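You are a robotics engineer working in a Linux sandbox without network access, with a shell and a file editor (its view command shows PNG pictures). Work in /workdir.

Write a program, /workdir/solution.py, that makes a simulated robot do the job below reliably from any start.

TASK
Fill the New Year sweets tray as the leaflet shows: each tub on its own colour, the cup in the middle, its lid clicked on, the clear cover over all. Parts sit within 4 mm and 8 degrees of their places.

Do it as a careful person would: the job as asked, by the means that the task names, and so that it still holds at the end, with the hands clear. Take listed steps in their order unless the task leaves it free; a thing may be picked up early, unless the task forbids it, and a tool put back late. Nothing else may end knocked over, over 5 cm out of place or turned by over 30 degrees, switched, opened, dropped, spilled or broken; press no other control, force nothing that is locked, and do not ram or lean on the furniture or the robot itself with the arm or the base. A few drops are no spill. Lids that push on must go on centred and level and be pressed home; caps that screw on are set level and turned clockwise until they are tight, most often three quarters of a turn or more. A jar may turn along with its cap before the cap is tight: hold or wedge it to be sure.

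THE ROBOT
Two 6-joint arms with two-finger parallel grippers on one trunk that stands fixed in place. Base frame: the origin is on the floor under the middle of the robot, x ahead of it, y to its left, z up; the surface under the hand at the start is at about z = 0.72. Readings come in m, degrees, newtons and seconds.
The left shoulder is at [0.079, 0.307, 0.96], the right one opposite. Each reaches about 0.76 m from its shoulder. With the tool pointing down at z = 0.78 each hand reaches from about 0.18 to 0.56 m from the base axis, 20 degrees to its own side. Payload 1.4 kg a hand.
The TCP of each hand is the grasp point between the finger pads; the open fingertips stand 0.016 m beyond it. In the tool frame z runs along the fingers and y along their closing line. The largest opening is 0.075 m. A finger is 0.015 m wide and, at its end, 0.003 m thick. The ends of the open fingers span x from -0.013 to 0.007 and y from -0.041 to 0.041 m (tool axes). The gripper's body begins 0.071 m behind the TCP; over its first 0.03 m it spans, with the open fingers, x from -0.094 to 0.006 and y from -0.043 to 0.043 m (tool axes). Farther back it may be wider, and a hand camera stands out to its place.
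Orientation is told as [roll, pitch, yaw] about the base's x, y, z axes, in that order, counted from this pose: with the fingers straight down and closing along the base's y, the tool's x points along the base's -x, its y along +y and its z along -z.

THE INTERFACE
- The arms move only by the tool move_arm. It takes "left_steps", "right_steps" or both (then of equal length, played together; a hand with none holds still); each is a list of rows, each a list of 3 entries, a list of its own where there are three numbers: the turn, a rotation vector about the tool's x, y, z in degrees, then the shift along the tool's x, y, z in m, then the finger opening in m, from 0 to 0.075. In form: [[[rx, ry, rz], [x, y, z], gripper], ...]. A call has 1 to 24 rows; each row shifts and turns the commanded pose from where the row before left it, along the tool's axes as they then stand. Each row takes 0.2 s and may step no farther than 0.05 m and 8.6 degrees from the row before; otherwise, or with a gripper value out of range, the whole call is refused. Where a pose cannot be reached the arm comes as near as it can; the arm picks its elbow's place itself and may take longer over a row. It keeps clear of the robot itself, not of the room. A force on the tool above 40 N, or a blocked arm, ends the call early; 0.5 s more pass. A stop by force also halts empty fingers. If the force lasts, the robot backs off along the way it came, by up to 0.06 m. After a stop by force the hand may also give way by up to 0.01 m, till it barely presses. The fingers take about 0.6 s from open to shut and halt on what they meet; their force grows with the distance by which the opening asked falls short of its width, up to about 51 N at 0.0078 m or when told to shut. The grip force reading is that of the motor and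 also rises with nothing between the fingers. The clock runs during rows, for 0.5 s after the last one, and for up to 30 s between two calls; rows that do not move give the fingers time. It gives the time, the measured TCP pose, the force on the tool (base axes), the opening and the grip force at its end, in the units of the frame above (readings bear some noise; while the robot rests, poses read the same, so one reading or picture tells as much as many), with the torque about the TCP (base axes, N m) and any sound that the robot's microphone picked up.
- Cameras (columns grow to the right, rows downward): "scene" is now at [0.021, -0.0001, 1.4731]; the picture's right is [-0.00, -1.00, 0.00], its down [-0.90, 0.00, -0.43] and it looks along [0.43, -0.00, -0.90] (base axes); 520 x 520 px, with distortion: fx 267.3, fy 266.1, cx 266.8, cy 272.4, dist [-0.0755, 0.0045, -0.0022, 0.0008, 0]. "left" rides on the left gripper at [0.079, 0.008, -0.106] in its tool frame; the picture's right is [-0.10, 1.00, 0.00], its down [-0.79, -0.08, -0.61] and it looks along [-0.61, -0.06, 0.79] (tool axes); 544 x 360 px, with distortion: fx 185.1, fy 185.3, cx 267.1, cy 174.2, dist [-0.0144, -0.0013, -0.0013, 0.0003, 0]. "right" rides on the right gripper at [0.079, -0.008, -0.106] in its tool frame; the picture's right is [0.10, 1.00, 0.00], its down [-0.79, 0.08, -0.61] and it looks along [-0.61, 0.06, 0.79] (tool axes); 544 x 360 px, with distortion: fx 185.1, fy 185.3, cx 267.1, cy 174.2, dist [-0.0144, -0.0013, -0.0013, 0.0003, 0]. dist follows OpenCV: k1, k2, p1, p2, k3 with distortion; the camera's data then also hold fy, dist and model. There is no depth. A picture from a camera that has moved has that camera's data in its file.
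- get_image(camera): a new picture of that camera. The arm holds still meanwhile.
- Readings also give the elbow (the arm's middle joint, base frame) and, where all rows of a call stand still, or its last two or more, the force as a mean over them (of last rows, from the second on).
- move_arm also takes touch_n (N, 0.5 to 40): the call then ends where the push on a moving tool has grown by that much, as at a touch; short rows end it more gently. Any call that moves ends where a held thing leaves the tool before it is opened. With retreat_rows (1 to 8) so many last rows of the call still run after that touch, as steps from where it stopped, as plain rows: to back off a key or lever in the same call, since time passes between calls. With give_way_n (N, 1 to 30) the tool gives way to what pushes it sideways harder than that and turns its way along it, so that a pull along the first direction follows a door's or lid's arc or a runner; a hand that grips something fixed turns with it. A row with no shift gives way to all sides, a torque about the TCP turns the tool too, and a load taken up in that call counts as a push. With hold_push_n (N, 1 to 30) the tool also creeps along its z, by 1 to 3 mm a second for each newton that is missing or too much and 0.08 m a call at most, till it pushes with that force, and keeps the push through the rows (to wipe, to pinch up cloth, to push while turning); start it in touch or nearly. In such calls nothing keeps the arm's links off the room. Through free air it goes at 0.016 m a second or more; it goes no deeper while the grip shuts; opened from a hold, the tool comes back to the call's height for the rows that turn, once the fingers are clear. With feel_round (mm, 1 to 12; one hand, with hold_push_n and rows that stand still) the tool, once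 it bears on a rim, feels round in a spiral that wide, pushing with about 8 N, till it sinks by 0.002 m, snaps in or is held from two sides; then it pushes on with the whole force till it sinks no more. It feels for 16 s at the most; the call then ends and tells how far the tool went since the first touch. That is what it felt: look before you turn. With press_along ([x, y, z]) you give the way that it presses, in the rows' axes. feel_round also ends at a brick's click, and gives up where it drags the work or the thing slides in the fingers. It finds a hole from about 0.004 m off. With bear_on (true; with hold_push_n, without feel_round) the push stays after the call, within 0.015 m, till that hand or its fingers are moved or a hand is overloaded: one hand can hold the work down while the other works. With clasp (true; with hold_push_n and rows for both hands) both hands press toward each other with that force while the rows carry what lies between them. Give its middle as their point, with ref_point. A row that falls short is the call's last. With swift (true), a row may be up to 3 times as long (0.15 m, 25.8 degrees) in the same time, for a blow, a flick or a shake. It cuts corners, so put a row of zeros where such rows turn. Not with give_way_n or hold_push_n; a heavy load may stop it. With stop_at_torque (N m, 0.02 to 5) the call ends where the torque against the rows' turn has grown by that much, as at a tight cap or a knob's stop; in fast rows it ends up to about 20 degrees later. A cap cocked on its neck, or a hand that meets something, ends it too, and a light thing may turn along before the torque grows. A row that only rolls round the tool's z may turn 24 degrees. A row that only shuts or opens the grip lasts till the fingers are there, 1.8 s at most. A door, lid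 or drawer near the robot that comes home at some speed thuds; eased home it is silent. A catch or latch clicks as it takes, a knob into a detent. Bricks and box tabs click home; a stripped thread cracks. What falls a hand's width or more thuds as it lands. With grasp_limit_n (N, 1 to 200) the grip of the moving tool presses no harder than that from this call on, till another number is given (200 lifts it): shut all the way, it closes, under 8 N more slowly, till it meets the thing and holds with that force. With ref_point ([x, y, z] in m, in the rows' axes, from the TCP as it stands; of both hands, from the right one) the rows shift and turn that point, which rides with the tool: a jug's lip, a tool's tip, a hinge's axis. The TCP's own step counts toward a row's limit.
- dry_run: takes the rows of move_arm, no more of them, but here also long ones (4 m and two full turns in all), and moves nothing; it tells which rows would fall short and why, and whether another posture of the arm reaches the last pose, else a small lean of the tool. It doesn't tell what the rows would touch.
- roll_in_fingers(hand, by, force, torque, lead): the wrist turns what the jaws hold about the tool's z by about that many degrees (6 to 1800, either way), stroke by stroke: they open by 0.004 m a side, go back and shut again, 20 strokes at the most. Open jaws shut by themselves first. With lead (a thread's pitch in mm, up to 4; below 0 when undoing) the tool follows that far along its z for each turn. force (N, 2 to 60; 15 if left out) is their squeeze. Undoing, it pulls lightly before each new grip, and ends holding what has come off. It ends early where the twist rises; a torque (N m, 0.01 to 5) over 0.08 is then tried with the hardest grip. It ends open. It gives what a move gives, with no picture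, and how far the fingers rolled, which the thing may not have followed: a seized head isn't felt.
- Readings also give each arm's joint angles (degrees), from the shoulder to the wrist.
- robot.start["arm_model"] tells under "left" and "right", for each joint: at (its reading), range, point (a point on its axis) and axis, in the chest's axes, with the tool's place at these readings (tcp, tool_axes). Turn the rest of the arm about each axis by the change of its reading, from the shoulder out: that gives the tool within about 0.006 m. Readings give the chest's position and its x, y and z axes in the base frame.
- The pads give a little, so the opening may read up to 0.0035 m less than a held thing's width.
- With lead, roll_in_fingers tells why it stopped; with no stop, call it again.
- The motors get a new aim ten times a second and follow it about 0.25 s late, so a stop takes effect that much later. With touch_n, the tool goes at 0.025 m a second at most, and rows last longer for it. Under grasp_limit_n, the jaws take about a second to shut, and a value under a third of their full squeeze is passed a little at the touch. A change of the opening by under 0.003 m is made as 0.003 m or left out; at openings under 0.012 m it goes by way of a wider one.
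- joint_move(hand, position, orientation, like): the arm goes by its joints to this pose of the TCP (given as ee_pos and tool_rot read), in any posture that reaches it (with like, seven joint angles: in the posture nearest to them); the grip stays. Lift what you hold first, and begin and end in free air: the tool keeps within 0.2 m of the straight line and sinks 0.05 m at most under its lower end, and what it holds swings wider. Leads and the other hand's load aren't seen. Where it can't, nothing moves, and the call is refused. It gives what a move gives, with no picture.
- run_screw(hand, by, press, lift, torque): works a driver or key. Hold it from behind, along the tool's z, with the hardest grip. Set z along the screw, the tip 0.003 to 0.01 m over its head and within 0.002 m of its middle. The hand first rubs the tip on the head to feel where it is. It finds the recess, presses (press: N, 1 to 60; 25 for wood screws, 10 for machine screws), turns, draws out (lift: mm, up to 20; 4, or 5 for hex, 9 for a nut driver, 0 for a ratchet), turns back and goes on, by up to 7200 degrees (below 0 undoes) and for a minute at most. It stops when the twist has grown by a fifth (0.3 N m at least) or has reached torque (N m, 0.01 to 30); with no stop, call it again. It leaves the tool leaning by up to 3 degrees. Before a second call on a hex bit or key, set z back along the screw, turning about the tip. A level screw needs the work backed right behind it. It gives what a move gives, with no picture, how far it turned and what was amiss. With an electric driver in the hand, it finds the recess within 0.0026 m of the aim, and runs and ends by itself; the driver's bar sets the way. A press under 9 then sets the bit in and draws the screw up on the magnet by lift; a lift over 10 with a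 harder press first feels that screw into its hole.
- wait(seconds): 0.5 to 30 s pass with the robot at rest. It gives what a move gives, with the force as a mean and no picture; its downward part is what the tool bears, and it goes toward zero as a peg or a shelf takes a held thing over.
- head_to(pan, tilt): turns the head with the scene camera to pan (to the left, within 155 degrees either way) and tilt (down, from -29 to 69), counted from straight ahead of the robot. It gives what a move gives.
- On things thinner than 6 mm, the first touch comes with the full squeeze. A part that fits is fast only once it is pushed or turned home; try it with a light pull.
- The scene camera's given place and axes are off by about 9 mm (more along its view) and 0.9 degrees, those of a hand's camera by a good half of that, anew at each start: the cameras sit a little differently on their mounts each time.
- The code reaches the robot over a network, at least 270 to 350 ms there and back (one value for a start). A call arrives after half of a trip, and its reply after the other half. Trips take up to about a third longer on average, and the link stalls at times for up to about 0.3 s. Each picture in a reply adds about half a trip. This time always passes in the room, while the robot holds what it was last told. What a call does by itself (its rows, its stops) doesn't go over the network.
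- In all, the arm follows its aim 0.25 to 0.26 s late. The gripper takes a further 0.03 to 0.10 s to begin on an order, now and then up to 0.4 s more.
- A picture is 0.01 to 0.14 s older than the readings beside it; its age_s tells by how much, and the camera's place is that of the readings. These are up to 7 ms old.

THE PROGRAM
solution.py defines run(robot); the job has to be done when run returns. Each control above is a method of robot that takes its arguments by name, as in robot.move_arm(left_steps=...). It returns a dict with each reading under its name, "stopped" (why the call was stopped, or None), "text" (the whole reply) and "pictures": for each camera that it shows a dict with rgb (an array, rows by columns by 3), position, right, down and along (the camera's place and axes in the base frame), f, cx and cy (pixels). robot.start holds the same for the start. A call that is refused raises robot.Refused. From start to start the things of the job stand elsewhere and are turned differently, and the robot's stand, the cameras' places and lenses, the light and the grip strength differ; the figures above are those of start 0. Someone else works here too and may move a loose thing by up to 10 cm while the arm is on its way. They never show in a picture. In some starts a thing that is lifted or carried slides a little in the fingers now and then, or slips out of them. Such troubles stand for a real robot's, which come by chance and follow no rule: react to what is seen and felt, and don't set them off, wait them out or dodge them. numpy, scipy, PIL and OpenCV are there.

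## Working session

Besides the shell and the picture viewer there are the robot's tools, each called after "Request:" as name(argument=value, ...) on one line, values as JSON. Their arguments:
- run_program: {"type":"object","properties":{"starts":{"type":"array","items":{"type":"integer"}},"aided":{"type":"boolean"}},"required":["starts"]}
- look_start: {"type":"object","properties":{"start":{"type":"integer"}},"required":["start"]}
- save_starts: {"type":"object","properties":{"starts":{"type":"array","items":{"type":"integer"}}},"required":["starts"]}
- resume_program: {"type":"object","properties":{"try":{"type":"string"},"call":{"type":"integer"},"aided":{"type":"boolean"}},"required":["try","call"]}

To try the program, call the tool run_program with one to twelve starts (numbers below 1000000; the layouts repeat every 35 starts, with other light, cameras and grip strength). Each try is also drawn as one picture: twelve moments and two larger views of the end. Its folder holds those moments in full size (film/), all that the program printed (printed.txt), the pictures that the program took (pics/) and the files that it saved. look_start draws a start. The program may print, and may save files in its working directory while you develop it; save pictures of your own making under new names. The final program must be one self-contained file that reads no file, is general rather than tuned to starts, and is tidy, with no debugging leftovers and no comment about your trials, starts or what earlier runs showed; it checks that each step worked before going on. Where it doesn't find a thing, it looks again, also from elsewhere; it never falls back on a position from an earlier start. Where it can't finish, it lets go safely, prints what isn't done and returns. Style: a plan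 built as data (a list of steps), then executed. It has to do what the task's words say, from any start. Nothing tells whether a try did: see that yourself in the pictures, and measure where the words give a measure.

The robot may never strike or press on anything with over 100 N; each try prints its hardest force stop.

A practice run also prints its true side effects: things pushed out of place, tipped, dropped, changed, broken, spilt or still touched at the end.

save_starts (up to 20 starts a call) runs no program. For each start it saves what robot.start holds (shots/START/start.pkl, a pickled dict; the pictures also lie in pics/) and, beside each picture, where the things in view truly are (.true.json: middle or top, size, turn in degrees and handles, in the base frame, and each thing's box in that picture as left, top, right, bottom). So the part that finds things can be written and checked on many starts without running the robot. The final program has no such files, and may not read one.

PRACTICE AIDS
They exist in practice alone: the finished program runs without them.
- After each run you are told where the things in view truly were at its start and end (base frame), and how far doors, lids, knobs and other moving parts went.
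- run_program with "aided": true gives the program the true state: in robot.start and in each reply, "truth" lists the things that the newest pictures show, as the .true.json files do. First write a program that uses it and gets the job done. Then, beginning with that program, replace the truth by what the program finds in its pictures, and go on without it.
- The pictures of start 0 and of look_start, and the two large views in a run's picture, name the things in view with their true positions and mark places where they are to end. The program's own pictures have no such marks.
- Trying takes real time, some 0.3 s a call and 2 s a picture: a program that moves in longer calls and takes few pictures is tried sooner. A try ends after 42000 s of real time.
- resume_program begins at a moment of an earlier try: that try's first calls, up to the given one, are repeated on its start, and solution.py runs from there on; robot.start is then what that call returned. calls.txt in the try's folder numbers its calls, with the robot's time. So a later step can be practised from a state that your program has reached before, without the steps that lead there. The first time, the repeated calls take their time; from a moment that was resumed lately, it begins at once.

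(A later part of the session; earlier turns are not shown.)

```bash
cd /workdir && cat src/b_vision.py
```

```text
# ---------------------------------------------------------------- seeing

CELL = 0.004
CELL_X, CELL_Y = span(0.16, 0.88, CELL), span(-0.68, 0.68, CELL)
CELLS = lattice(CELL_X, CELL_Y, [TABLE]).reshape(len(CELL_X), len(CELL_Y), 3)

# How far a fit may move a thing that stands level, may lie anyhow, is held as it was gripped, or has slid.
UPRIGHT = (0.005, 0.005, 0.001, 0.4, 0.4, 5)
ANYHOW = (0.005, 0.005, 0.005, 4, 4, 5)
HELD = (0.0007, 0.001, 0.0005, 1.5, 1, 1.5)
SLID = (0.001, 0.004, 0.003, 4, 1.5, 2)


def cell_index(points):
    index = np.round((points[..., :2] - CELLS[0, 0, :2]) / CELL).astype(int)
    return tuple(np.moveaxis(np.clip(index, 0, np.array(CELLS.shape[:2]) - 1), -1, 0))


class View:
    """A picture, the pose of its camera, and the channels in which edges are sought."""

    def __init__(self, picture):
        self.picture = picture
        self.pose = shift(*picture["position"])
        axes = np.array([picture["right"], picture["down"], picture["along"]]).T
        self.pose[:3, :3] = Rotation.from_matrix(axes).as_matrix()
        self.rgb = cv2.GaussianBlur(picture["rgb"].astype(np.float32), (0, 0), 0.6)
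        level = cv2.GaussianBlur(self.rgb.max(-1), (0, 0), 10) + 25
        red, green, blue = self.colours = np.moveaxis(self.rgb, -1, 0) / level
        self.channels = {"white": 1.2 * np.minimum(green, blue), "green": 1.5 * green, "dark": -green,
                         "red": 1.5 * (red - green), "gold": 2 * (green - blue)}
        du, dv = (cv2.Sobel(np.log(self.rgb + 25), -1, *order) / 8 for order in ((1, 0), (0, 1)))
        self.gradients = [part.sum(-1) for part in (du * du - dv * dv, 2 * du * dv, du * du + dv * dv)]
        self.blockers = []

    @property
    def eye(self):
        return self.pose[:3, 3]

    def pixels(self, points):
        local = (points - self.eye) @ self.pose[:3, :3]
        depth = np.maximum(local[..., 2], 1e-3)
        x, y = np.clip(local[..., 0] / depth, -2, 2), np.clip(local[..., 1] / depth, -2, 2)
        lens = self.picture
        k1, k2, p1, p2, k3 = lens["dist"]
        rr = x * x + y * y
        radial = 1 + rr * (k1 + rr * (k2 + rr * k3))
        u = x * radial + 2 * p1 * x * y + p2 * (rr + 2 * x * x)
        v = y * radial + 2 * p2 * x * y + p1 * (rr + 2 * y * y)
        return np.stack([lens["f"] * u + lens["cx"], lens["fy"] * v + lens["cy"]], -1)

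    def shows(self, points, blockers=()):
        """Which points lie in the picture with nothing in front of them."""
        pixels = self.pixels(points)
        inside = ((pixels > 4) & (pixels < np.array(self.rgb.shape[1::-1]) - 5)).all(-1)
        return inside & unhidden(self.eye, points, [*self.blockers, *blockers])

    def raw_tints(self, points):
        pixels = self.pixels(points)
        red, green, blue = (np.log(sample(self.rgb[..., k], pixels) + 12) for k in range(3))
        return np.stack([red - green, blue - green, (red + green + blue) / 3], -1)

    @cached_property
    def mat(self):
        """For each cell of the table: whether it shows the bare mat, and the mat's tint round it."""
        tints, shown = cv2.GaussianBlur(self.raw_tints(CELLS), (0, 0), 1), self.shows(CELLS)
        greys = tints[shown & (np.abs(CELLS - [0.4, 0, TABLE]) < [0.18, 0.4, 1]).all(-1)][::5]
        greys = greys[(np.abs(greys[:, :2]) < 0.3).all(1) & (greys[:, 2] > 4.2)]
        if len(greys) < 20:
            raise Trouble("the mat is not in view")
        alike = norm((greys[:, None] - greys[::10]) / [0.03, 0.03, 0.15], axis=-1) < 1
        local = usual = greys[alike[:, alike.sum(0).argmax()]].mean(0)
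        for darker, brighter in ((0.5, 0.2), (0.4, 0.17)):
            off = tints - local
            grey = (norm(off[..., :2], axis=-1) < 0.08) & (off[..., 2] > -darker) & (off[..., 2] < brighter)
            patches, _ = ndimage.label(ndimage.binary_opening(grey & shown))
            bare = (patches > 0) & (np.bincount(patches.ravel())[patches] * CELL ** 2 > 0.004)
            share = cv2.GaussianBlur(bare * 1.0, (0, 0), 0.05 / CELL)[..., None]
            local = usual + cv2.GaussianBlur(bare[..., None] * (tints - usual), (0, 0), 0.05 / CELL) / (share + 0.01)
        return bare, local

    def tints(self, points):
        return self.raw_tints(points) - self.mat[1][cell_index(points)]

    def traced(self, edge, poses):
        """An edge's points in the base frame, their pixels and the outward normals there."""
        points = carried(poses, edge.points)
        axes = np.swapaxes(poses[..., :3, :3], -1, -2)
        pixels = self.pixels(points)
        normal = unit(self.pixels(points + 1e-4 * edge.along @ axes) - pixels)[..., ::-1] * [1, -1]
        side = ((self.pixels(points + 1e-4 * edge.outward @ axes) - pixels) * normal).sum(-1)
        return points, pixels, normal * np.sign(side)[..., None]

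    def contrast(self, edge, pixels, normal, points, slack=0.0):
        """How strongly the picture shows that kind of edge at these pixels."""
        reach = normal * (1.0 + slack)
        if edge.channel == "any":
            return norm([sample(part, pixels - reach) - sample(part, pixels + reach) for part in self.colours], axis=0)
        channel = self.channels[edge.channel]
        if not edge.ridge:
            return sample(channel, pixels - reach) - sample(channel, pixels + reach)
        width = edge.ridge * self.picture["f"] / norm(points - self.eye, axis=-1)
        reach = normal * (np.maximum(0.8 * width, 1.8) + slack)[..., None]
        sides = sample(channel, pixels - reach), sample(channel, pixels + reach)
        return 1.5 * (sample(channel, pixels) - 0.3 * np.maximum(*sides) - 0.35 * (sides[0] + sides[1]))


def sample(image, pixels):
    return ndimage.map_coordinates(image, [pixels[..., 1], pixels[..., 0]], order=1, mode="nearest")


def scores(view, shape, poses, blockers=(), slack=0.0):
    """For each pose, how well the picture shows the shape's edges there: about 0 to 1.

    Half of it is for the kind of edge, half for its direction; slack widens both, in pixels.
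    """
    straight_on, aslant, strength = (cv2.GaussianBlur(part, (0, 0), 0.7 + 0.5 * slack) for part in view.gradients)
    results = []
    for batch in np.array_split(poses, len(poses) // 1000 + 1):
        total, count, most = 0.0, 0.0, 0
        for edge in shape.edges(carried(inverse(batch), view.eye[None])[:, 0]):
            points, pixels, normal = view.traced(edge, batch)
            seen, (u, v) = view.shows(points, blockers), np.moveaxis(normal, -1, 0)
            kind = np.tanh(view.contrast(edge, pixels, normal, points, slack) / 0.2)
            direction = sample(straight_on, pixels) * (u * u - v * v) + sample(aslant, pixels) * 2 * u * v
            total = total + ((kind + direction / (sample(strength, pixels) + 0.002)) / 2 * seen).sum(-1)
            count, most = count + seen.sum(-1), most + seen.shape[-1]
        results.append(total / np.maximum(count, 0.3 * most))
    return np.concatenate(results)


def search(view, shape, pose, reach, step, yaws=(0,), heights=(0,), blockers=()):
    """The best of the poses within reach of this one, turned by those yaws and raised by those heights."""
    dx, dy, dz, yaw = lattice(span(-reach, reach, step), span(-reach, reach, step), heights, yaws).T
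    poses = shift(dx, dy, dz) @ pose @ turn("z", yaw)
    slack = 0.4 * step * view.picture["f"] / norm(pose[:3, 3] - view.eye)
    return poses[np.argmax(scores(view, shape, poses, blockers, slack))]


def edge_hits(view, shape, pose, reach, blockers):
    """Per visible model point: its place on the thing, and the nearest edge's pixel, normal and weight."""
    offsets = span(-reach, reach, 0.25)
    hits = []
    for edge in shape.edges(carried(inverse(pose), view.eye[None])[0]):
        points, pixels, normal = view.traced(edge, pose)
        track = pixels[:, None] + offsets[:, None] * normal[:, None]
        response = view.contrast(edge, track, normal[:, None], points[:, None])
        peak = np.zeros(response.shape, bool)
        peak[:, 1:-1] = (response[:, 1:-1] >= response[:, :-2]) & (response[:, 1:-1] > response[:, 2:])
        merit = np.where(peak, np.clip(response, 0, 0.6), 0) * np.exp(-0.5 * (offsets / (0.7 * reach)) ** 2)
        rows, best = np.arange(len(points)), merit.argmax(1)
        weight = np.where(peak[rows, best], np.clip((response[rows, best] - 0.04) / 0.1, 0, 1), 0)
        seen = view.shows(points, blockers)
        hits.append([edge.points[seen], track[rows, best][seen], normal[seen], weight[seen]])
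    return [np.concatenate(column) for column in zip(*hits)]


def fit(view, shape, pose, spread, blockers=(), reaches=(5, 3, 2, 2)):
    """Move the shape onto its edges; spread says how far it may stray along and about its own axes.

    Returns the pose and the share of the visible edges that agree with it.
    """
    spread, change, first = np.array(spread), np.zeros(6), pose
    for reach in reaches:
        points, targets, normal, weight = edge_hits(view, shape, pose, reach, blockers)
        if weight.sum() < 8:
            return pose, 0.0

        def misses(trial):
            return ((view.pixels(carried(first @ nudged(shift(), trial * spread), points)) - targets) * normal).sum(-1)

        for _ in range(4):
            miss = misses(change)
            slope = np.stack([(misses(change + 1e-3 * axis) - miss) / 1e-3 for axis in np.eye(6)], 1)
            trust = weight / (1 + (miss / (0.3 * reach)) ** 2) / 0.8 ** 2
            change = change - np.linalg.solve(slope.T * trust @ slope + np.eye(6), slope.T @ (trust * miss) + change)
        pose = first @ nudged(shift(), change * spread)
    return pose, float(((np.abs(misses(change)) < 1.0) * weight).sum() / max(len(weight), 25))


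def tint_errors(name, tints):
    """How far tints lie from the thing's own; 1 is the limit. Gold and lacquer shine, so they vary more."""
    shape, own = THINGS[name]
    limits = {TUB: (0.12, 0.13, 0.3), CUP: (0.4, 0.2, 0.6), TRAY: (0.6, 0.3, 1.2)}.get(shape, (0.3, 0.55, 1.8))
    return norm((tints - own) / limits, axis=-1)


def stencil(shape, yaw):
    """A filter over the cells: the mean just outside the shape's face less the mean inside it."""
    size = int(shape.radius / CELL) + 5
    kernel = np.zeros((2 * size + 1, 2 * size + 1))
    for points, sign in ((shape.halo, 1), (shape.face, -1)):
        index = np.round(carried(turn("z", yaw), points)[:, :2] / CELL).astype(int) + size
        np.add.at(kernel, tuple(index.T), sign / len(points))
    return kernel


def merit(view, name, pose, blockers=()):
    """How well the picture shows the thing at this pose, by its edges and its colour: above 0.5 if it is there."""
    shape = SHAPES[name]
    tints = view.tints(carried(pose, shape.face))
    error = max(tint_errors(name, np.median(tints, 0)) - 0.6, 0) + (shape is LID) * 2 * tints[:, 2].std()
    return scores(view, shape, pose[None], blockers)[0] - 0.5 * error


def discover(view, name, blockers=(), shunned=()):
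    """Seek a thing on the whole table. Returns its likeliest pose, or None."""
    shape = SHAPES[name]
    raised = CELLS + UP * shape.face[:, 2].mean()
    errors = np.minimum(tint_errors(name, view.tints(raised)), 1.6)
    on_mat = cv2.GaussianBlur(view.mat[0] * 1.0, (0, 0), (shape.radius + 0.01) / CELL)
    yaws = {TUB: span(0, 350, 10), TRAY: span(-30, 25, 5)}.get(shape, [0.0])
    contrasts = np.max([cv2.filter2D(errors, -1, stencil(shape, yaw)) for yaw in yaws], 0)
    contrasts *= np.minimum(on_mat / 0.3, 1) * view.shows(raised)
    for place in shunned:
        contrasts[norm(CELLS[..., :2] - place[:2], axis=-1) < 0.03] = 0
    best, found = 0.5, None
    for _ in range(5):
        contrast, cell = contrasts.max(), CELLS.reshape(-1, 3)[contrasts.argmax()]
        if contrast < 0.15 or best > 0.85:
            break
        contrasts[norm(CELLS - cell, axis=-1) < 0.035] = 0
        pose = search(view, shape, shift(*cell), 0.0175, 0.0035, yaws, blockers=blockers)
        pose, _ = fit(view, shape, pose, UPRIGHT, blockers, reaches=(3, 2, 2))
        worth = merit(view, name, pose, blockers) + 0.3 * contrast
        if worth > best:
            best, found = worth, pose
    return found
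```

```bash
cd /workdir && cat src/c_kinematics.py src/d_arm.py
```

```text
# ---------------------------------------------------------------- the robot's build

SIDE = {"left": 1, "right": -1}
DOWN = turn("y", 180)
UPPER_ARM, FOREARM, ELBOW_OFFSET, WRIST_LINK = 0.264, 0.2523, 13.77, 0.074
WRIST_TO_TCP = shift(0.045, 0, 0.166)
FULL_OPENING = 0.075


def shoulder(hand):
    return np.array([0.06, 0.3 * SIDE[hand], 0.96])


def tool_pose(hand, joints):
    """Forward kinematics; joints are swing, shoulder, elbow, wrist pitch, wrist cant and roll."""
    swing, lift, bend, pitch, cant, roll = np.moveaxis(joints, -1, 0)
    return (shift(*shoulder(hand)) @ turn("z", swing) @ shift(0.02) @ turn("y", lift) @ shift(z=UPPER_ARM)
            @ turn("y", bend - ELBOW_OFFSET) @ shift(z=FOREARM) @ turn("y", pitch + ELBOW_OFFSET)
            @ shift(z=WRIST_LINK) @ turn("x", cant) @ turn("z", roll) @ WRIST_TO_TCP)


def joint_angles(hand, pose):
    """Inverse kinematics, and the distance that upper arm and forearm have to span."""
    wrist = (pose @ inverse(WRIST_TO_TCP))[..., :3, 3] - shoulder(hand)
    swing = np.degrees(np.arctan2(wrist[..., 1], wrist[..., 0]))
    local = turn("z", -swing) @ pose
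    pitch = np.arctan2(local[..., 0, 2], local[..., 2, 2]) % (2 * np.pi)
    out = np.hypot(wrist[..., 0], wrist[..., 1]) - 0.02 - WRIST_LINK * np.sin(pitch)
    up = wrist[..., 2] - WRIST_LINK * np.cos(pitch)
    stretch = np.hypot(out, up)
    bend = np.arccos(np.clip((stretch ** 2 - UPPER_ARM ** 2 - FOREARM ** 2) / (2 * UPPER_ARM * FOREARM), -1, 1))
    lift = np.arctan2(out, up) - np.arctan2(FOREARM * np.sin(bend), UPPER_ARM + FOREARM * np.cos(bend))
    local = turn("y", -np.degrees(pitch)) @ local
    cant = np.arctan2(-local[..., 1, 2], local[..., 2, 2])
    roll = np.arctan2(-local[..., 0, 1], local[..., 0, 0])
    joints = np.degrees(np.stack([np.radians(swing), lift, bend, pitch - lift - bend, cant, roll], -1))
    return joints + [0, 0, ELBOW_OFFSET, -ELBOW_OFFSET, 0, 0], stretch


def strain(hand, poses):
    """The cost of coming near the arm's limits; infinite beyond them."""
    joints, stretch = joint_angles(hand, poses)
    loads = [(stretch, 0.485, 0.507), (-stretch, -0.22, -0.16), (np.abs(joints[..., 3]), 72, 85),
             (np.abs(joints[..., 4]), 40, 70), (np.abs(joints[..., 5]), 98, 112),
             (-SIDE[hand] * poses[..., 1, 3], 0.12, 0.22)]
    excess = np.array([np.maximum(value - easy, 0) / (limit - easy) for value, easy, limit in loads])
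    return np.where(excess.max(0) > 1, np.inf, 4 * (excess ** 2).sum(0))


# A finger's cross-sections (z, back x, thickness), and its outline as the hand camera sees it.
FINGER_FRONT = 0.007
FINGER_SECTIONS = 0.001 * np.array([(18, -7.5, 3), (8, -15, 4.5), (0, -22, 6), (-8, -27, 8), (-15, -31, 10),
                                    (-30, -40, 17), (-50, -48, 25)])
FINGER_OUTLINE = 0.001 * np.array([(6.5, 25, -50), (6.5, 16.8, -30), (6.5, 9.9, -15), (6.5, 6, 0), (6.5, 3.1, 18),
                                   (4.5, 1.1, 19), (-7.5, 1.1, 18), (-23.3, 1.1, -2), (-35.9, 1.1, -25)])
PALM = lattice(np.linspace(-0.094, 0.006, 5), np.linspace(-0.043, 0.043, 4), [-0.071, -0.11, -0.16])
MOTOR_CORNERS = lattice([-0.094, -0.047], [-0.065, 0.065], [-0.06, -0.11])
CAMERA = np.array([(x, y, z) for y in (-0.028, 0, 0.028)
                   for x, z in ((0.096, -0.093), (0.11, -0.111), (0.062, -0.118), (0.076, -0.137))])


@cache
def gripper(millimetres):
    """The hand at this opening, in the tool frame."""
    half = np.array([0, millimetres / 2000, 0])
    finger = half + [(x, y, z) for z, back, thickness in FINGER_SECTIONS
                     for x in np.linspace(back, FINGER_FRONT, 4) for y in (0, thickness)]
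    lines = []
    for mirror in ([1, 1, 1], [1, -1, 1]):
        chain = (half + FINGER_OUTLINE) * mirror
        sides = np.array([[0, 1, 0]] * 4 + [[0, 0, 1]] + [[0, -1, 0]] * 3) * mirror
        lines += [straight("dark", a, b, 2 if side[2] else 5, outward=side)
                  for a, b, side in zip(chain, chain[1:], sides)]
    return Shape([joined(lines)], [finger, finger * [1, -1, 1], PALM])


def hand_points(opening):
    return np.vstack([gripper(round(1000 * opening)).corners, MOTOR_CORNERS, CAMERA])


def fingers_at(lean, depth):
    """The tool leaning about its closing line, which lies along x, with its lowest point at z = 0.

    The part of the pads within that depth of the lowest point is centred on the z axis.
    """
    tool = turn("z", 90) @ turn("y", -lean) @ DOWN
    heights, backs, _ = FINGER_SECTIONS[::-1].T
    pad = lattice(span(-0.04, FINGER_FRONT, 0.001), [0], span(-0.02, heights[-1], 0.001))
    pad = carried(tool, pad[pad[:, 0] >= np.interp(pad[:, 2], heights, backs)])
    lowest = pad[:, 2].min()
    return shift(0, -pad[pad[:, 2] < lowest + depth, 1].mean(), -lowest) @ tool


# ---------------------------------------------------------------- an arm

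class Arm:
    """One arm. Its poses are the true ones of the TCP, as far as the calibration knows them."""

    def __init__(self, robot, hand):
        self.robot, self.hand, self.reply = robot, hand, robot.start
        self.told_mount = inverse(self.reading) @ View(robot.get_image(camera=hand)["pictures"][hand]).pose
        self.home = standing(0.17, 0.47 * SIDE[hand], 0.93, 50 * SIDE[hand]) @ DOWN
        self.errors = np.zeros(12)  # six joint offsets, then the change of the camera's mount
        self.sightings, self.fingertips = [], None
        self.order = FULL_OPENING
        self.has_heard_snap = False

    @property
    def reading(self):
        roll, pitch, yaw = self.reply[f"{self.hand}_tool_rot"]
        return standing(*self.reply[f"{self.hand}_ee_pos"], yaw) @ turn("y", pitch) @ turn("x", roll) @ DOWN

    @property
    def pose(self):
        return self.offset(self.reading, self.errors[:6])

    @property
    def opening(self):
        return self.reply[f"{self.hand}_opening"]

    @property
    def mount(self):
        return nudged(self.told_mount, self.errors[6:])

    def offset(self, pose, angles):
        """Where the tool would be with these angles added to the joints."""
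        joints = joint_angles(self.hand, pose)[0]
        return tool_pose(self.hand, joints + angles) @ inverse(tool_pose(self.hand, joints)) @ pose

    def send(self, rows, **options):
        """Play the rows. Returns whether none of them has fallen short."""
        for first in range(0, len(rows), 24):
            self.reply = self.robot.move_arm(**{f"{self.hand}_steps": rows[first:first + 24]}, **options)
            self.has_heard_snap |= "snap" in str(self.reply.get("heard"))
            if self.reply["stopped"]:
                raise Trouble(self.reply["stopped"])
            if any("out of reach" in key for key in self.reply):
                return False
        return True

    def rows(self, poses, stride, degrees=8):
        """Rows through the poses. They are reckoned from where the hand has got to, which makes up for its lag."""
        stations = [self.reading]
        for pose in poses:
            last = stations[-1]
            change = difference(self.offset(pose, -self.errors[:6]), last)
            count = int(max(norm(change[:3]) / stride, norm(change[3:]) / degrees)) + 1
            stations += [nudged(last, change * (k + 1) / count) for k in range(count)]
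        steps = difference(inverse(stations[:-1]) @ stations[1:], shift())
        return [[step[3:].tolist(), step[:3].tolist(), self.order] for step in steps]

    def can_follow(self, poses):
        rows = self.rows(poses[np.linspace(0, len(poses) - 1, 20).round().astype(int)], 1, 180)
        return not any("fall short" in key for key in self.robot.dry_run(**{f"{self.hand}_steps": rows}))

    def follow(self, poses, stride=0.03):
        return self.send(self.rows(poses, stride))

    def settle(self, pose, tolerance=0.003, passes=4):
        """Go to the pose and correct until the hand is there. Returns how far off it stays."""
        for _ in range(passes):
            miss = difference(pose, self.pose)
            if norm(miss[:2]) < tolerance and abs(miss[2]) < 2 * tolerance and norm(miss[3:]) < 0.5 + 400 * tolerance:
                break
            self.follow([pose])
        return norm(pose[:3, 3] - self.pose[:3, 3])

    def sink(self, pose, slack=0.001, push=0.012):
        """Go down to the pose, but yield once the command is push beyond the hand. Returns the height left."""
        surplus = 0.0
        for _ in range(12):
            before = self.pose[2, 3]
            step = min(before - pose[2, 3], 0.012)
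            if step < slack or surplus > push:
                break
            self.follow([shift(z=before - step - pose[2, 3]) @ pose], stride=0.006)
            surplus += step - (before - self.pose[2, 3])
        return self.pose[2, 3] - pose[2, 3]

    def rise(self, height):
        """Go straight up, as far as the arm reaches."""
        poses = shift(z=np.linspace(0, height, 8)) @ self.pose
        reachable = poses[joint_angles(self.hand, poses)[1] < 0.509]
        if len(reachable):
            self.settle(reachable[-1])

    def grip(self, opening, force=200):
        self.order = min(opening, FULL_OPENING)
        self.send([[[0, 0, 0], [0, 0, 0], self.order]] * 2, grasp_limit_n=force)

    def look(self):
        view = View(self.robot.get_image(camera=self.hand)["pictures"][self.hand])
        view.reading = view.pose @ inverse(self.told_mount)
        view.tool = self.offset(view.reading, self.errors[:6])
        view.pose = view.tool @ self.mount
        view.blockers = solids_of([(gripper(round(1000 * self.opening) + 3), view.tool)])
        return view

    def find_fingers(self, views):
        """Measure the fingertips in the camera's frame; they alone stay dark in all the pictures."""
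        view = View(dict(views[0].picture, rgb=np.max([view.picture["rgb"] for view in views], 0)))
        view.pose, fingers = self.mount, gripper(round(1000 * FULL_OPENING))
        pose = search(view, fingers, shift(), 0.009, 0.0015, heights=span(-0.009, 0.009, 0.003))
        pose, agreement = fit(view, fingers, pose, [0.004] * 3 + [0.3] * 3)
        if agreement < 0.6:
            raise Trouble(f"the {self.hand} camera does not show the fingers clearly")
        self.fingertips = (inverse(view.pose) @ pose)[:3, 3]

    def misfit(self, errors, tray):
        """How badly these errors explain the sightings, in standard deviations."""
        mount, misses = nudged(self.told_mount, errors[6:]), []
        if self.sightings:
            joints, seen = map(np.array, zip(*self.sightings))
            found = tool_pose(self.hand, joints + errors[:6]) @ mount @ seen
            misses += list(difference(found, tray) / ([0.0006] * 3 + [0.25] * 3))
        if self.fingertips is not None:
            misses.append(carried(mount, self.fingertips[None])[0] / 0.0005)
        return np.concatenate([[], *misses])


def solve_errors(arms, tray):
    """Fit the arms' errors and the tray's pose to the sightings. Returns that pose and the worst misfit."""
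    spread = np.array(([1.5] * 6 + [0.005] * 3 + [0.6] * 3) * len(arms) + [0.02, 0.02, 2.0])

    def unpack(values):
        *errors, (x, y, yaw) = np.split(values * spread, 12 * np.arange(1, len(arms) + 1))
        return errors, nudged(tray, np.array([x, y, 0, 0, 0, yaw]))

    def misfits(values):
        errors, pose = unpack(values)
        return np.concatenate([arm.misfit(own, pose) for arm, own in zip(arms, errors)] + [values])

    result = least_squares(misfits, np.zeros(len(spread)), ftol=1e-3)
    errors, pose = unpack(result.x)
    for arm, own in zip(arms, errors):
        arm.errors = own
    return pose, np.abs(result.fun).max()
```

```bash
cd /workdir && cat src/e_table.py src/f_planner.py
```

```text
# ---------------------------------------------------------------- what is on the table

LAYER, LAYERS = 0.03, 10
PLATFORM_FRONT, PLATFORM_TOP, SHOULDER_RADIUS = 0.168, 0.858, 0.065
SPOT_TINTS = {"green tub": (-0.16, -0.68, 0.04), "pink tub": (0.18, 0.02, 0.47), "orange tub": (0.35, -0.77, 0.08),
              "white tub": (0.04, -0.05, 0.55), "brown tub": (0.45, -0.33, -0.3), "yellow tub": (0.1, -0.63, 0.3)}


class Table:
    """The poses of the things, which of them are in their seats, and the room that other things take."""

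    def __init__(self):
        self.poses, self.seated, self.directions = {}, set(), {}
        self.room = np.ones((LAYERS + 1,) + CELLS.shape[:2])

    def parts(self, *skipped):
        return [(SHAPES[name], pose) for name, pose in self.poses.items() if name not in skipped]

    def blockers(self, *skipped):
        return solids_of(self.parts(*skipped))

    def forget(self, name):
        self.poses.pop(name, None)
        self.seated.discard(name)

    def seat(self, name):
        """The pose in which the thing is to end."""
        if name == "lid":
            return self.poses["cup"] @ shift(z=LID_SEAT)
        floor = self.poses["tray"] @ shift(z=TRAY_FLOOR)
        return floor @ turn("z", self.directions[name]) @ shift(SEAT_DISTANCE) if name in TUBS else floor

    def filled_tray(self):
        """The tray and what sits in it as one body, in the tray's frame."""
        into_tray = inverse(self.poses["tray"])
        return Assembly([(SHAPES[name], into_tray @ self.poses[name]) for name in ["tray", *sorted(self.seated)]])

    def put(self, name, pose):
        """Note a thing's pose; what sits in the tray moves with it."""
        if name == "tray" and name in self.poses:
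            motion = pose @ inverse(self.poses[name])
            self.poses.update({rider: motion @ self.poses[rider] for rider in self.seated})
        self.poses[name] = pose

    def read_spots(self, view):
        """Give each tub the compartment that shows its colour, as a spot or as the tub itself."""
        spots, tops = (np.median(view.tints(carried(self.poses["tray"], SPOTS[:, None] + disc(0.007, z))), 1)
                       for z in (0, TUB.height))
        costs = np.array([norm(((tops - THINGS[name][1]) if name in self.seated else (spots - SPOT_TINTS[name]))
                               * [1, 0.8, 0.5], axis=1) for name in TUBS])
        tubs, places = linear_sum_assignment(costs)
        if np.median(costs[tubs, places]) > 0.3:
            raise Trouble("the colours in the tray cannot be told")
        self.directions = {TUBS[tub]: 30.0 + 60 * place for tub, place in zip(tubs, places)}

    def map_clutter(self, view):
        """Layer by layer, the signed distance from all that may stand where the view shows no mat."""
        bare = view.mat[0]
        known = ~unhidden(view.eye, CELLS, [planes @ inverse(pose) for shape, pose in self.parts()
                                            for planes in shape.planes])
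        taken = ndimage.binary_opening(~bare & ~ndimage.binary_dilation(known, iterations=2), iterations=3)
        for layer in range(LAYERS):
            rays = CELLS + layer * LAYER * UP - view.eye
            taken &= ~bare[cell_index(view.eye + rays * (TABLE - view.eye[2]) / rays[..., 2:])]
            self.room[layer] = CELL * (ndimage.distance_transform_edt(~taken) - ndimage.distance_transform_edt(taken))

    def gaps(self, points, skipped, reach):
        """For each set of points, its least distance from the known things and the robot's body."""
        gaps = np.minimum(np.maximum(points[..., 0] - PLATFORM_FRONT, points[..., 2] - PLATFORM_TOP),
                          norm((np.abs(points) - shoulder("left"))[..., :2], axis=-1) - SHOULDER_RADIUS)
        for shape, pose in self.parts(*skipped):
            near = ((np.abs(points[..., :2] - pose[:2, 3]) < shape.radius + reach).all(-1)
                    & (points[..., 2] < pose[2, 3] + shape.height + reach))
            local = carried(inverse(pose), points[near])
            for planes in shape.planes:
                gaps[near] = np.minimum(gaps[near], (local @ planes[:, :3].T + planes[:, 3]).max(-1))
        return gaps.min(-1)

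    def crowding(self, points, skipped=(), margin=0.008):
        """The cost of each set of points: high where it meets a known thing, mild in the clutter."""
        gaps = self.gaps(points, skipped, margin)
        layers = np.clip((points[..., 2] - TABLE - margin) // LAYER, 0, LAYERS).astype(int)
        room = self.room[(layers, *cell_index(points))].min(-1)
        return (4 * np.clip(1 - gaps / margin, 0, 3) ** 2 + BLOCKED * ((gaps < 0) | (points[..., 2].min(-1) < TABLE))
                + np.clip((margin + 0.01 - room) / 0.004, 0, 25))


# ---------------------------------------------------------------- planning

BLOCKED = 100.0
HOVER = 0.04
LEANS = span(-25, 50, 5)


@dataclass
class Move:
    """Take the thing, as it stands at start, with the tool at pick, and set it down."""
    name: str
    hand: str
    start: np.ndarray
    pick: np.ndarray
    grip: np.ndarray  # the tool in the frame of the held thing
    end: np.ndarray  # the thing as it is let go: in the frame of its seat, or of the base if it is put aside
    aside: bool
    cost: float


@cache
def grips(shape):
    """Tool poses in the thing's frame and their costs."""
    depth = min(shape.height - shape.hold, 0.012)
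    flips = [0] if shape.is_round else [0, 180]
    poses = [standing(0, 0, shape.hold, flip) @ fingers_at(lean, depth) for flip in flips for lean in LEANS]
    return np.array(poses), np.tile(((LEANS - 8) / 22) ** 2, len(flips))


def spins(shape):
    """The turns that leave the thing looking the same."""
    return turn("z", span(0, 345, 15) if shape.is_round else [0.0])


def tipped(angles, height):
    """Tilts across the closing line about a point at that height."""
    return shift(z=height) @ turn("y", angles) @ shift(z=-height)


def tool_costs(table, hand, tools, opening, skipped=()):
    """The cost of coming down to each of these tool poses from above."""
    costs = np.maximum(strain(hand, tools), strain(hand, shift(z=HOVER) @ tools))
    reachable = np.isfinite(costs)
    costs[reachable] += table.crowding(carried(tools[reachable], hand_points(opening)), skipped)
    return costs


def loose_opening(shape):
    """How far the fingers open to let the thing go."""
    return shape.width + (0.005 if shape is CUP else 0.009)


def free_stands(table, name):
    """Poses on the bare mat, well apart from each other and from everything else, to put a thing aside."""
    shape = SHAPES[name]
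    places = lattice(span(0.26, 0.5, 0.02), span(-0.3, 0.36, 0.02), [TABLE])
    room = np.minimum(table.gaps(places[:, None] + 0.005 * UP, [name], 0.2), table.room[(0, *cell_index(places))])
    chosen = []
    while room.max() > shape.radius + 0.012 and len(chosen) < 10:
        chosen.append(places[(np.minimum(room, shape.radius + 0.05) - 0.05 * norm(places - [0.36, 0, TABLE], axis=1)
                              ).argmax()])
        room[norm(places - chosen[-1], axis=1) < 0.07] = 0
    yaws = [0.0] if shape.is_round else span(0, 340, 20)
    return np.array([standing(*place, yaw) for place in chosen for yaw in yaws]).reshape(-1, 4, 4)


class Options:
    """One hand's ways to pick a thing up and to seat it, for each grip and each cant of the pick.

    A canted pick reaches farther, but the thing rights itself deeper between the fingers.
    """

    def __init__(self, table, arm, name, bungled):
        self.table, self.hand, self.name, self.shape = table, arm.hand, name, SHAPES[name]
        shape, (self.grips, self.comfort) = self.shape, grips(self.shape)
        cants = np.array([0.0] if shape.is_round else [0, -7, 7, -14, 14, -20, 20, -25, 25])
        self.held = shift(z=-shape.width / 2 * np.sin(np.radians(np.abs(cants))))[:, None] @ self.grips
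        self.starts = table.poses[name] @ spins(shape)
        self.picks = self.starts[:, None, None] @ tipped(cants, shape.hold)[:, None] @ self.grips
        self.pick_costs = (tool_costs(table, arm.hand, self.picks, min(shape.width + 0.03, FULL_OPENING), [name])
                           + self.comfort + (cants[:, None] / 6) ** 2 + 0.01 * angle_between(self.picks, arm.pose)
                           + 2 * norm(self.starts[0, :3, 3] - arm.pose[:3, 3]))
        for pose in bungled:
            self.pick_costs += 3 * (angle_between(self.picks, pose) < 25) * is_near(pose, self.starts[0], 0.05, 360)
        tilts = np.array([0.0] if shape.is_round else [0, -4, 4, -8, 8, -12, 12])
        raised = shift(z=shape.width / 2 * np.sin(np.radians(np.abs(tilts)))) @ tipped(tilts, 0.006)
        self.ends = spins(shape) @ raised
        tools = table.seat(name) @ self.ends[:, None, None] @ self.held
        self.seat_costs = tool_costs(table, arm.hand, tools, loose_opening(shape), [name]) + (
            np.abs(tilts[:, None, None]) / 1.2)

    def stand_costs(self, stands):
        """For each stand, turn of the thing and grip, the cost of the tool being there."""
        tools = stands[:, None, None] @ spins(self.shape)[:, None] @ self.grips
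        return tool_costs(self.table, self.hand, tools, FULL_OPENING, [self.name])

    def best(self, ends, end_costs, aside):
        """The cheapest move to one of these ends, whose costs are given by end, cant and grip."""
        totals = self.pick_costs.min(0) + end_costs
        end, cant, grip = np.unravel_index(totals.argmin(), totals.shape)
        spin = self.pick_costs[:, cant, grip].argmin()
        return Move(self.name, self.hand, self.starts[spin], self.picks[spin, cant, grip], self.held[cant, grip],
                    ends[end], aside, totals.min())


def cheapest(moves):
    return min(moves, key=lambda move: move.cost)


def moves_aside(table, options, name, away_from=None):
    """Each hand's best move to a free stand, from where the thing is easiest to seat."""
    stands = free_stands(table, name)
    if away_from is not None:
        stands = stands[norm(stands[:, :3, 3] - away_from[:3, 3], axis=1) > SHAPES[name].radius + 0.17]
    if not len(stands):
        return []
    there = [option.stand_costs(stands) for option in options]
    onward = np.min([(costs.min(1) + option.comfort + option.seat_costs[:, 0].min(0)).min(1)
                     for option, costs in zip(options, there)], 0)
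    if away_from is not None:
        onward = np.minimum(onward, 10)
    ends = (stands[:, None] @ spins(SHAPES[name])).reshape(-1, 4, 4)
    return [option.best(ends, (costs + onward[:, None, None] + 7).reshape(len(ends), 1, -1), True)
            for option, costs in zip(options, there)]


def next_move(table, arms, name, bungled):
    """The move that brings the thing to its seat, or on its way, or clears a neighbour out of the way."""
    options = [Options(table, arm, name, bungled) for arm in arms]
    move = cheapest([option.best(option.ends, option.seat_costs, False) for option in options])
    if move.cost > 10:
        move = cheapest([move] + moves_aside(table, options, name))
    here = table.poses[name]
    apart = {other: norm(pose[:3, 3] - here[:3, 3]) - SHAPES[other].radius for other, pose in table.poses.items()
             if other not in {name, "tray", *table.seated}}
    for other in sorted(apart, key=apart.get):
        if move.cost >= BLOCKED and apart[other] < 0.1:
            options = [Options(table, arm, other, bungled) for arm in arms]
            move = cheapest([move] + moves_aside(table, options, other, away_from=here))
    if move.cost >= BLOCKED:
        raise Trouble(f"no hand can bring the {name} to its place")
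    return move


def way_out(table, move, tool):
    """The move that sets a held thing down on the handiest free stand."""
    ends = (free_stands(table, move.name)[:, None] @ spins(SHAPES[move.name])).reshape(-1, 4, 4)
    ends = np.concatenate([ends, move.start[None]])
    tools = ends @ move.grip
    costs = (tool_costs(table, move.hand, tools, FULL_OPENING, [move.name]) + 0.01 * angle_between(tools, tool)
             + 5 * norm(tools[:, :3, 3] - tool[:3, 3], axis=1) + tilt_of(ends))
    return replace(move, end=ends[costs.argmin()], aside=True)


def press_pose(table, arms):
    """The arm and the pose in which its shut fingertips touch the middle of the lid."""
    top = shift(*table.poses["lid"][:3, 3]) @ shift(z=LID.height)
    tools = top @ spins(LID)[:, None] @ np.array([fingers_at(lean, 0.002) for lean in LEANS])
    costs = np.array([tool_costs(table, arm.hand, tools, 0.0, ["lid"]) + (LEANS / 15) ** 2
                      + 0.01 * angle_between(tools, arm.pose) + 2 * norm(top[:3, 3] - arm.pose[:3, 3])
                      for arm in arms])
    if costs.min() >= BLOCKED:
        raise Trouble("no hand reaches the lid")
    which, spin, lean = np.unravel_index(costs.argmin(), costs.shape)
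    return arms[which], tools[spin, lean]


def attitude(hand, pose):
    """Roll, pitch and yaw of the tool, the yaw counted the way that the wrist has to turn."""
    yaw, pitch, roll = Rotation.from_matrix((pose @ DOWN)[:3, :3]).as_euler("ZYX", degrees=True)
    joints = joint_angles(hand, pose)[0]
    wound = joints[0] - joints[5]
    return np.array([roll, pitch, wound + wrapped(yaw - wound)])


def routes(table, hand, start, end, points):
    """Ways across from above start to above end, the best first: low, straight and with room for these points."""
    first, last = attitude(hand, start), attitude(hand, end)
    count = int(max(norm(end[:3, 3] - start[:3, 3]) / 0.022, norm(last - first) / 6)) + 3
    share = np.linspace(0, 1, count)[:, None]
    roll, pitch, yaw = (first + share * (last - first)).T
    tools = turn("z", yaw) @ turn("y", pitch) @ turn("x", roll) @ DOWN
    inward = unit((shoulder(hand) - (start + end)[:3, 3] / 2) * [1, 1, 0])
    lowest, ways = min(start[2, 3], end[2, 3]), []
    for lift, bow in product((0, 0.012, 0.025, 0.04, 0.06, 0.09, 0.13), (-0.12, -0.07, -0.03, 0, 0.02, 0.05, 0.1)):
        a, b = (np.maximum(pose[:3, 3], [-1, -1, lowest + lift]) for pose in (start, end))
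        way = shift(*(a + share * (b - a) + bow * np.sin(np.pi * share) * inward).T) @ tools
        costs = np.minimum(strain(hand, way), 60) / 2 + table.crowding(carried(way, points), margin=0.016)
        ways.append((costs.max() / 2 + costs.mean() + 20 * lift + 8 * abs(bow), way))
    return [way for _, way in sorted(ways, key=lambda entry: entry[0])]


def calibration_poses(table, hand, count=6):
    """Reachable tool poses that look at the tray, as unlike each other as may be."""
    yaw, lean, cant, distance = lattice(span(-135, 135, 15), span(-15, 30, 15), (-20, 0, 20), (0.125, 0.18)).T
    tools = (shift(*table.poses["tray"][:3, 3]) @ turn("z", yaw) @ turn("y", -lean) @ turn("x", cant) @ DOWN
             @ shift(0.015, 0, -distance))
    costs = strain(hand, tools) + table.crowding(carried(tools, hand_points(FULL_OPENING)), margin=0.04)
    tools = tools[costs <= np.sort(costs)[4 * count] + 1]
    joints = joint_angles(hand, tools)[0] * [3, 2, 1, 2, 2, 1]
    chosen = [norm(joints - joints.mean(0), axis=1).argmin()]
    while len(chosen) < count:
        chosen.append(norm(joints[:, None] - joints[chosen], axis=2).min(1).argmax())
    return tools[[chosen[0], *sorted(chosen[1:], key=lambda index: joints[index, 5])]]
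```

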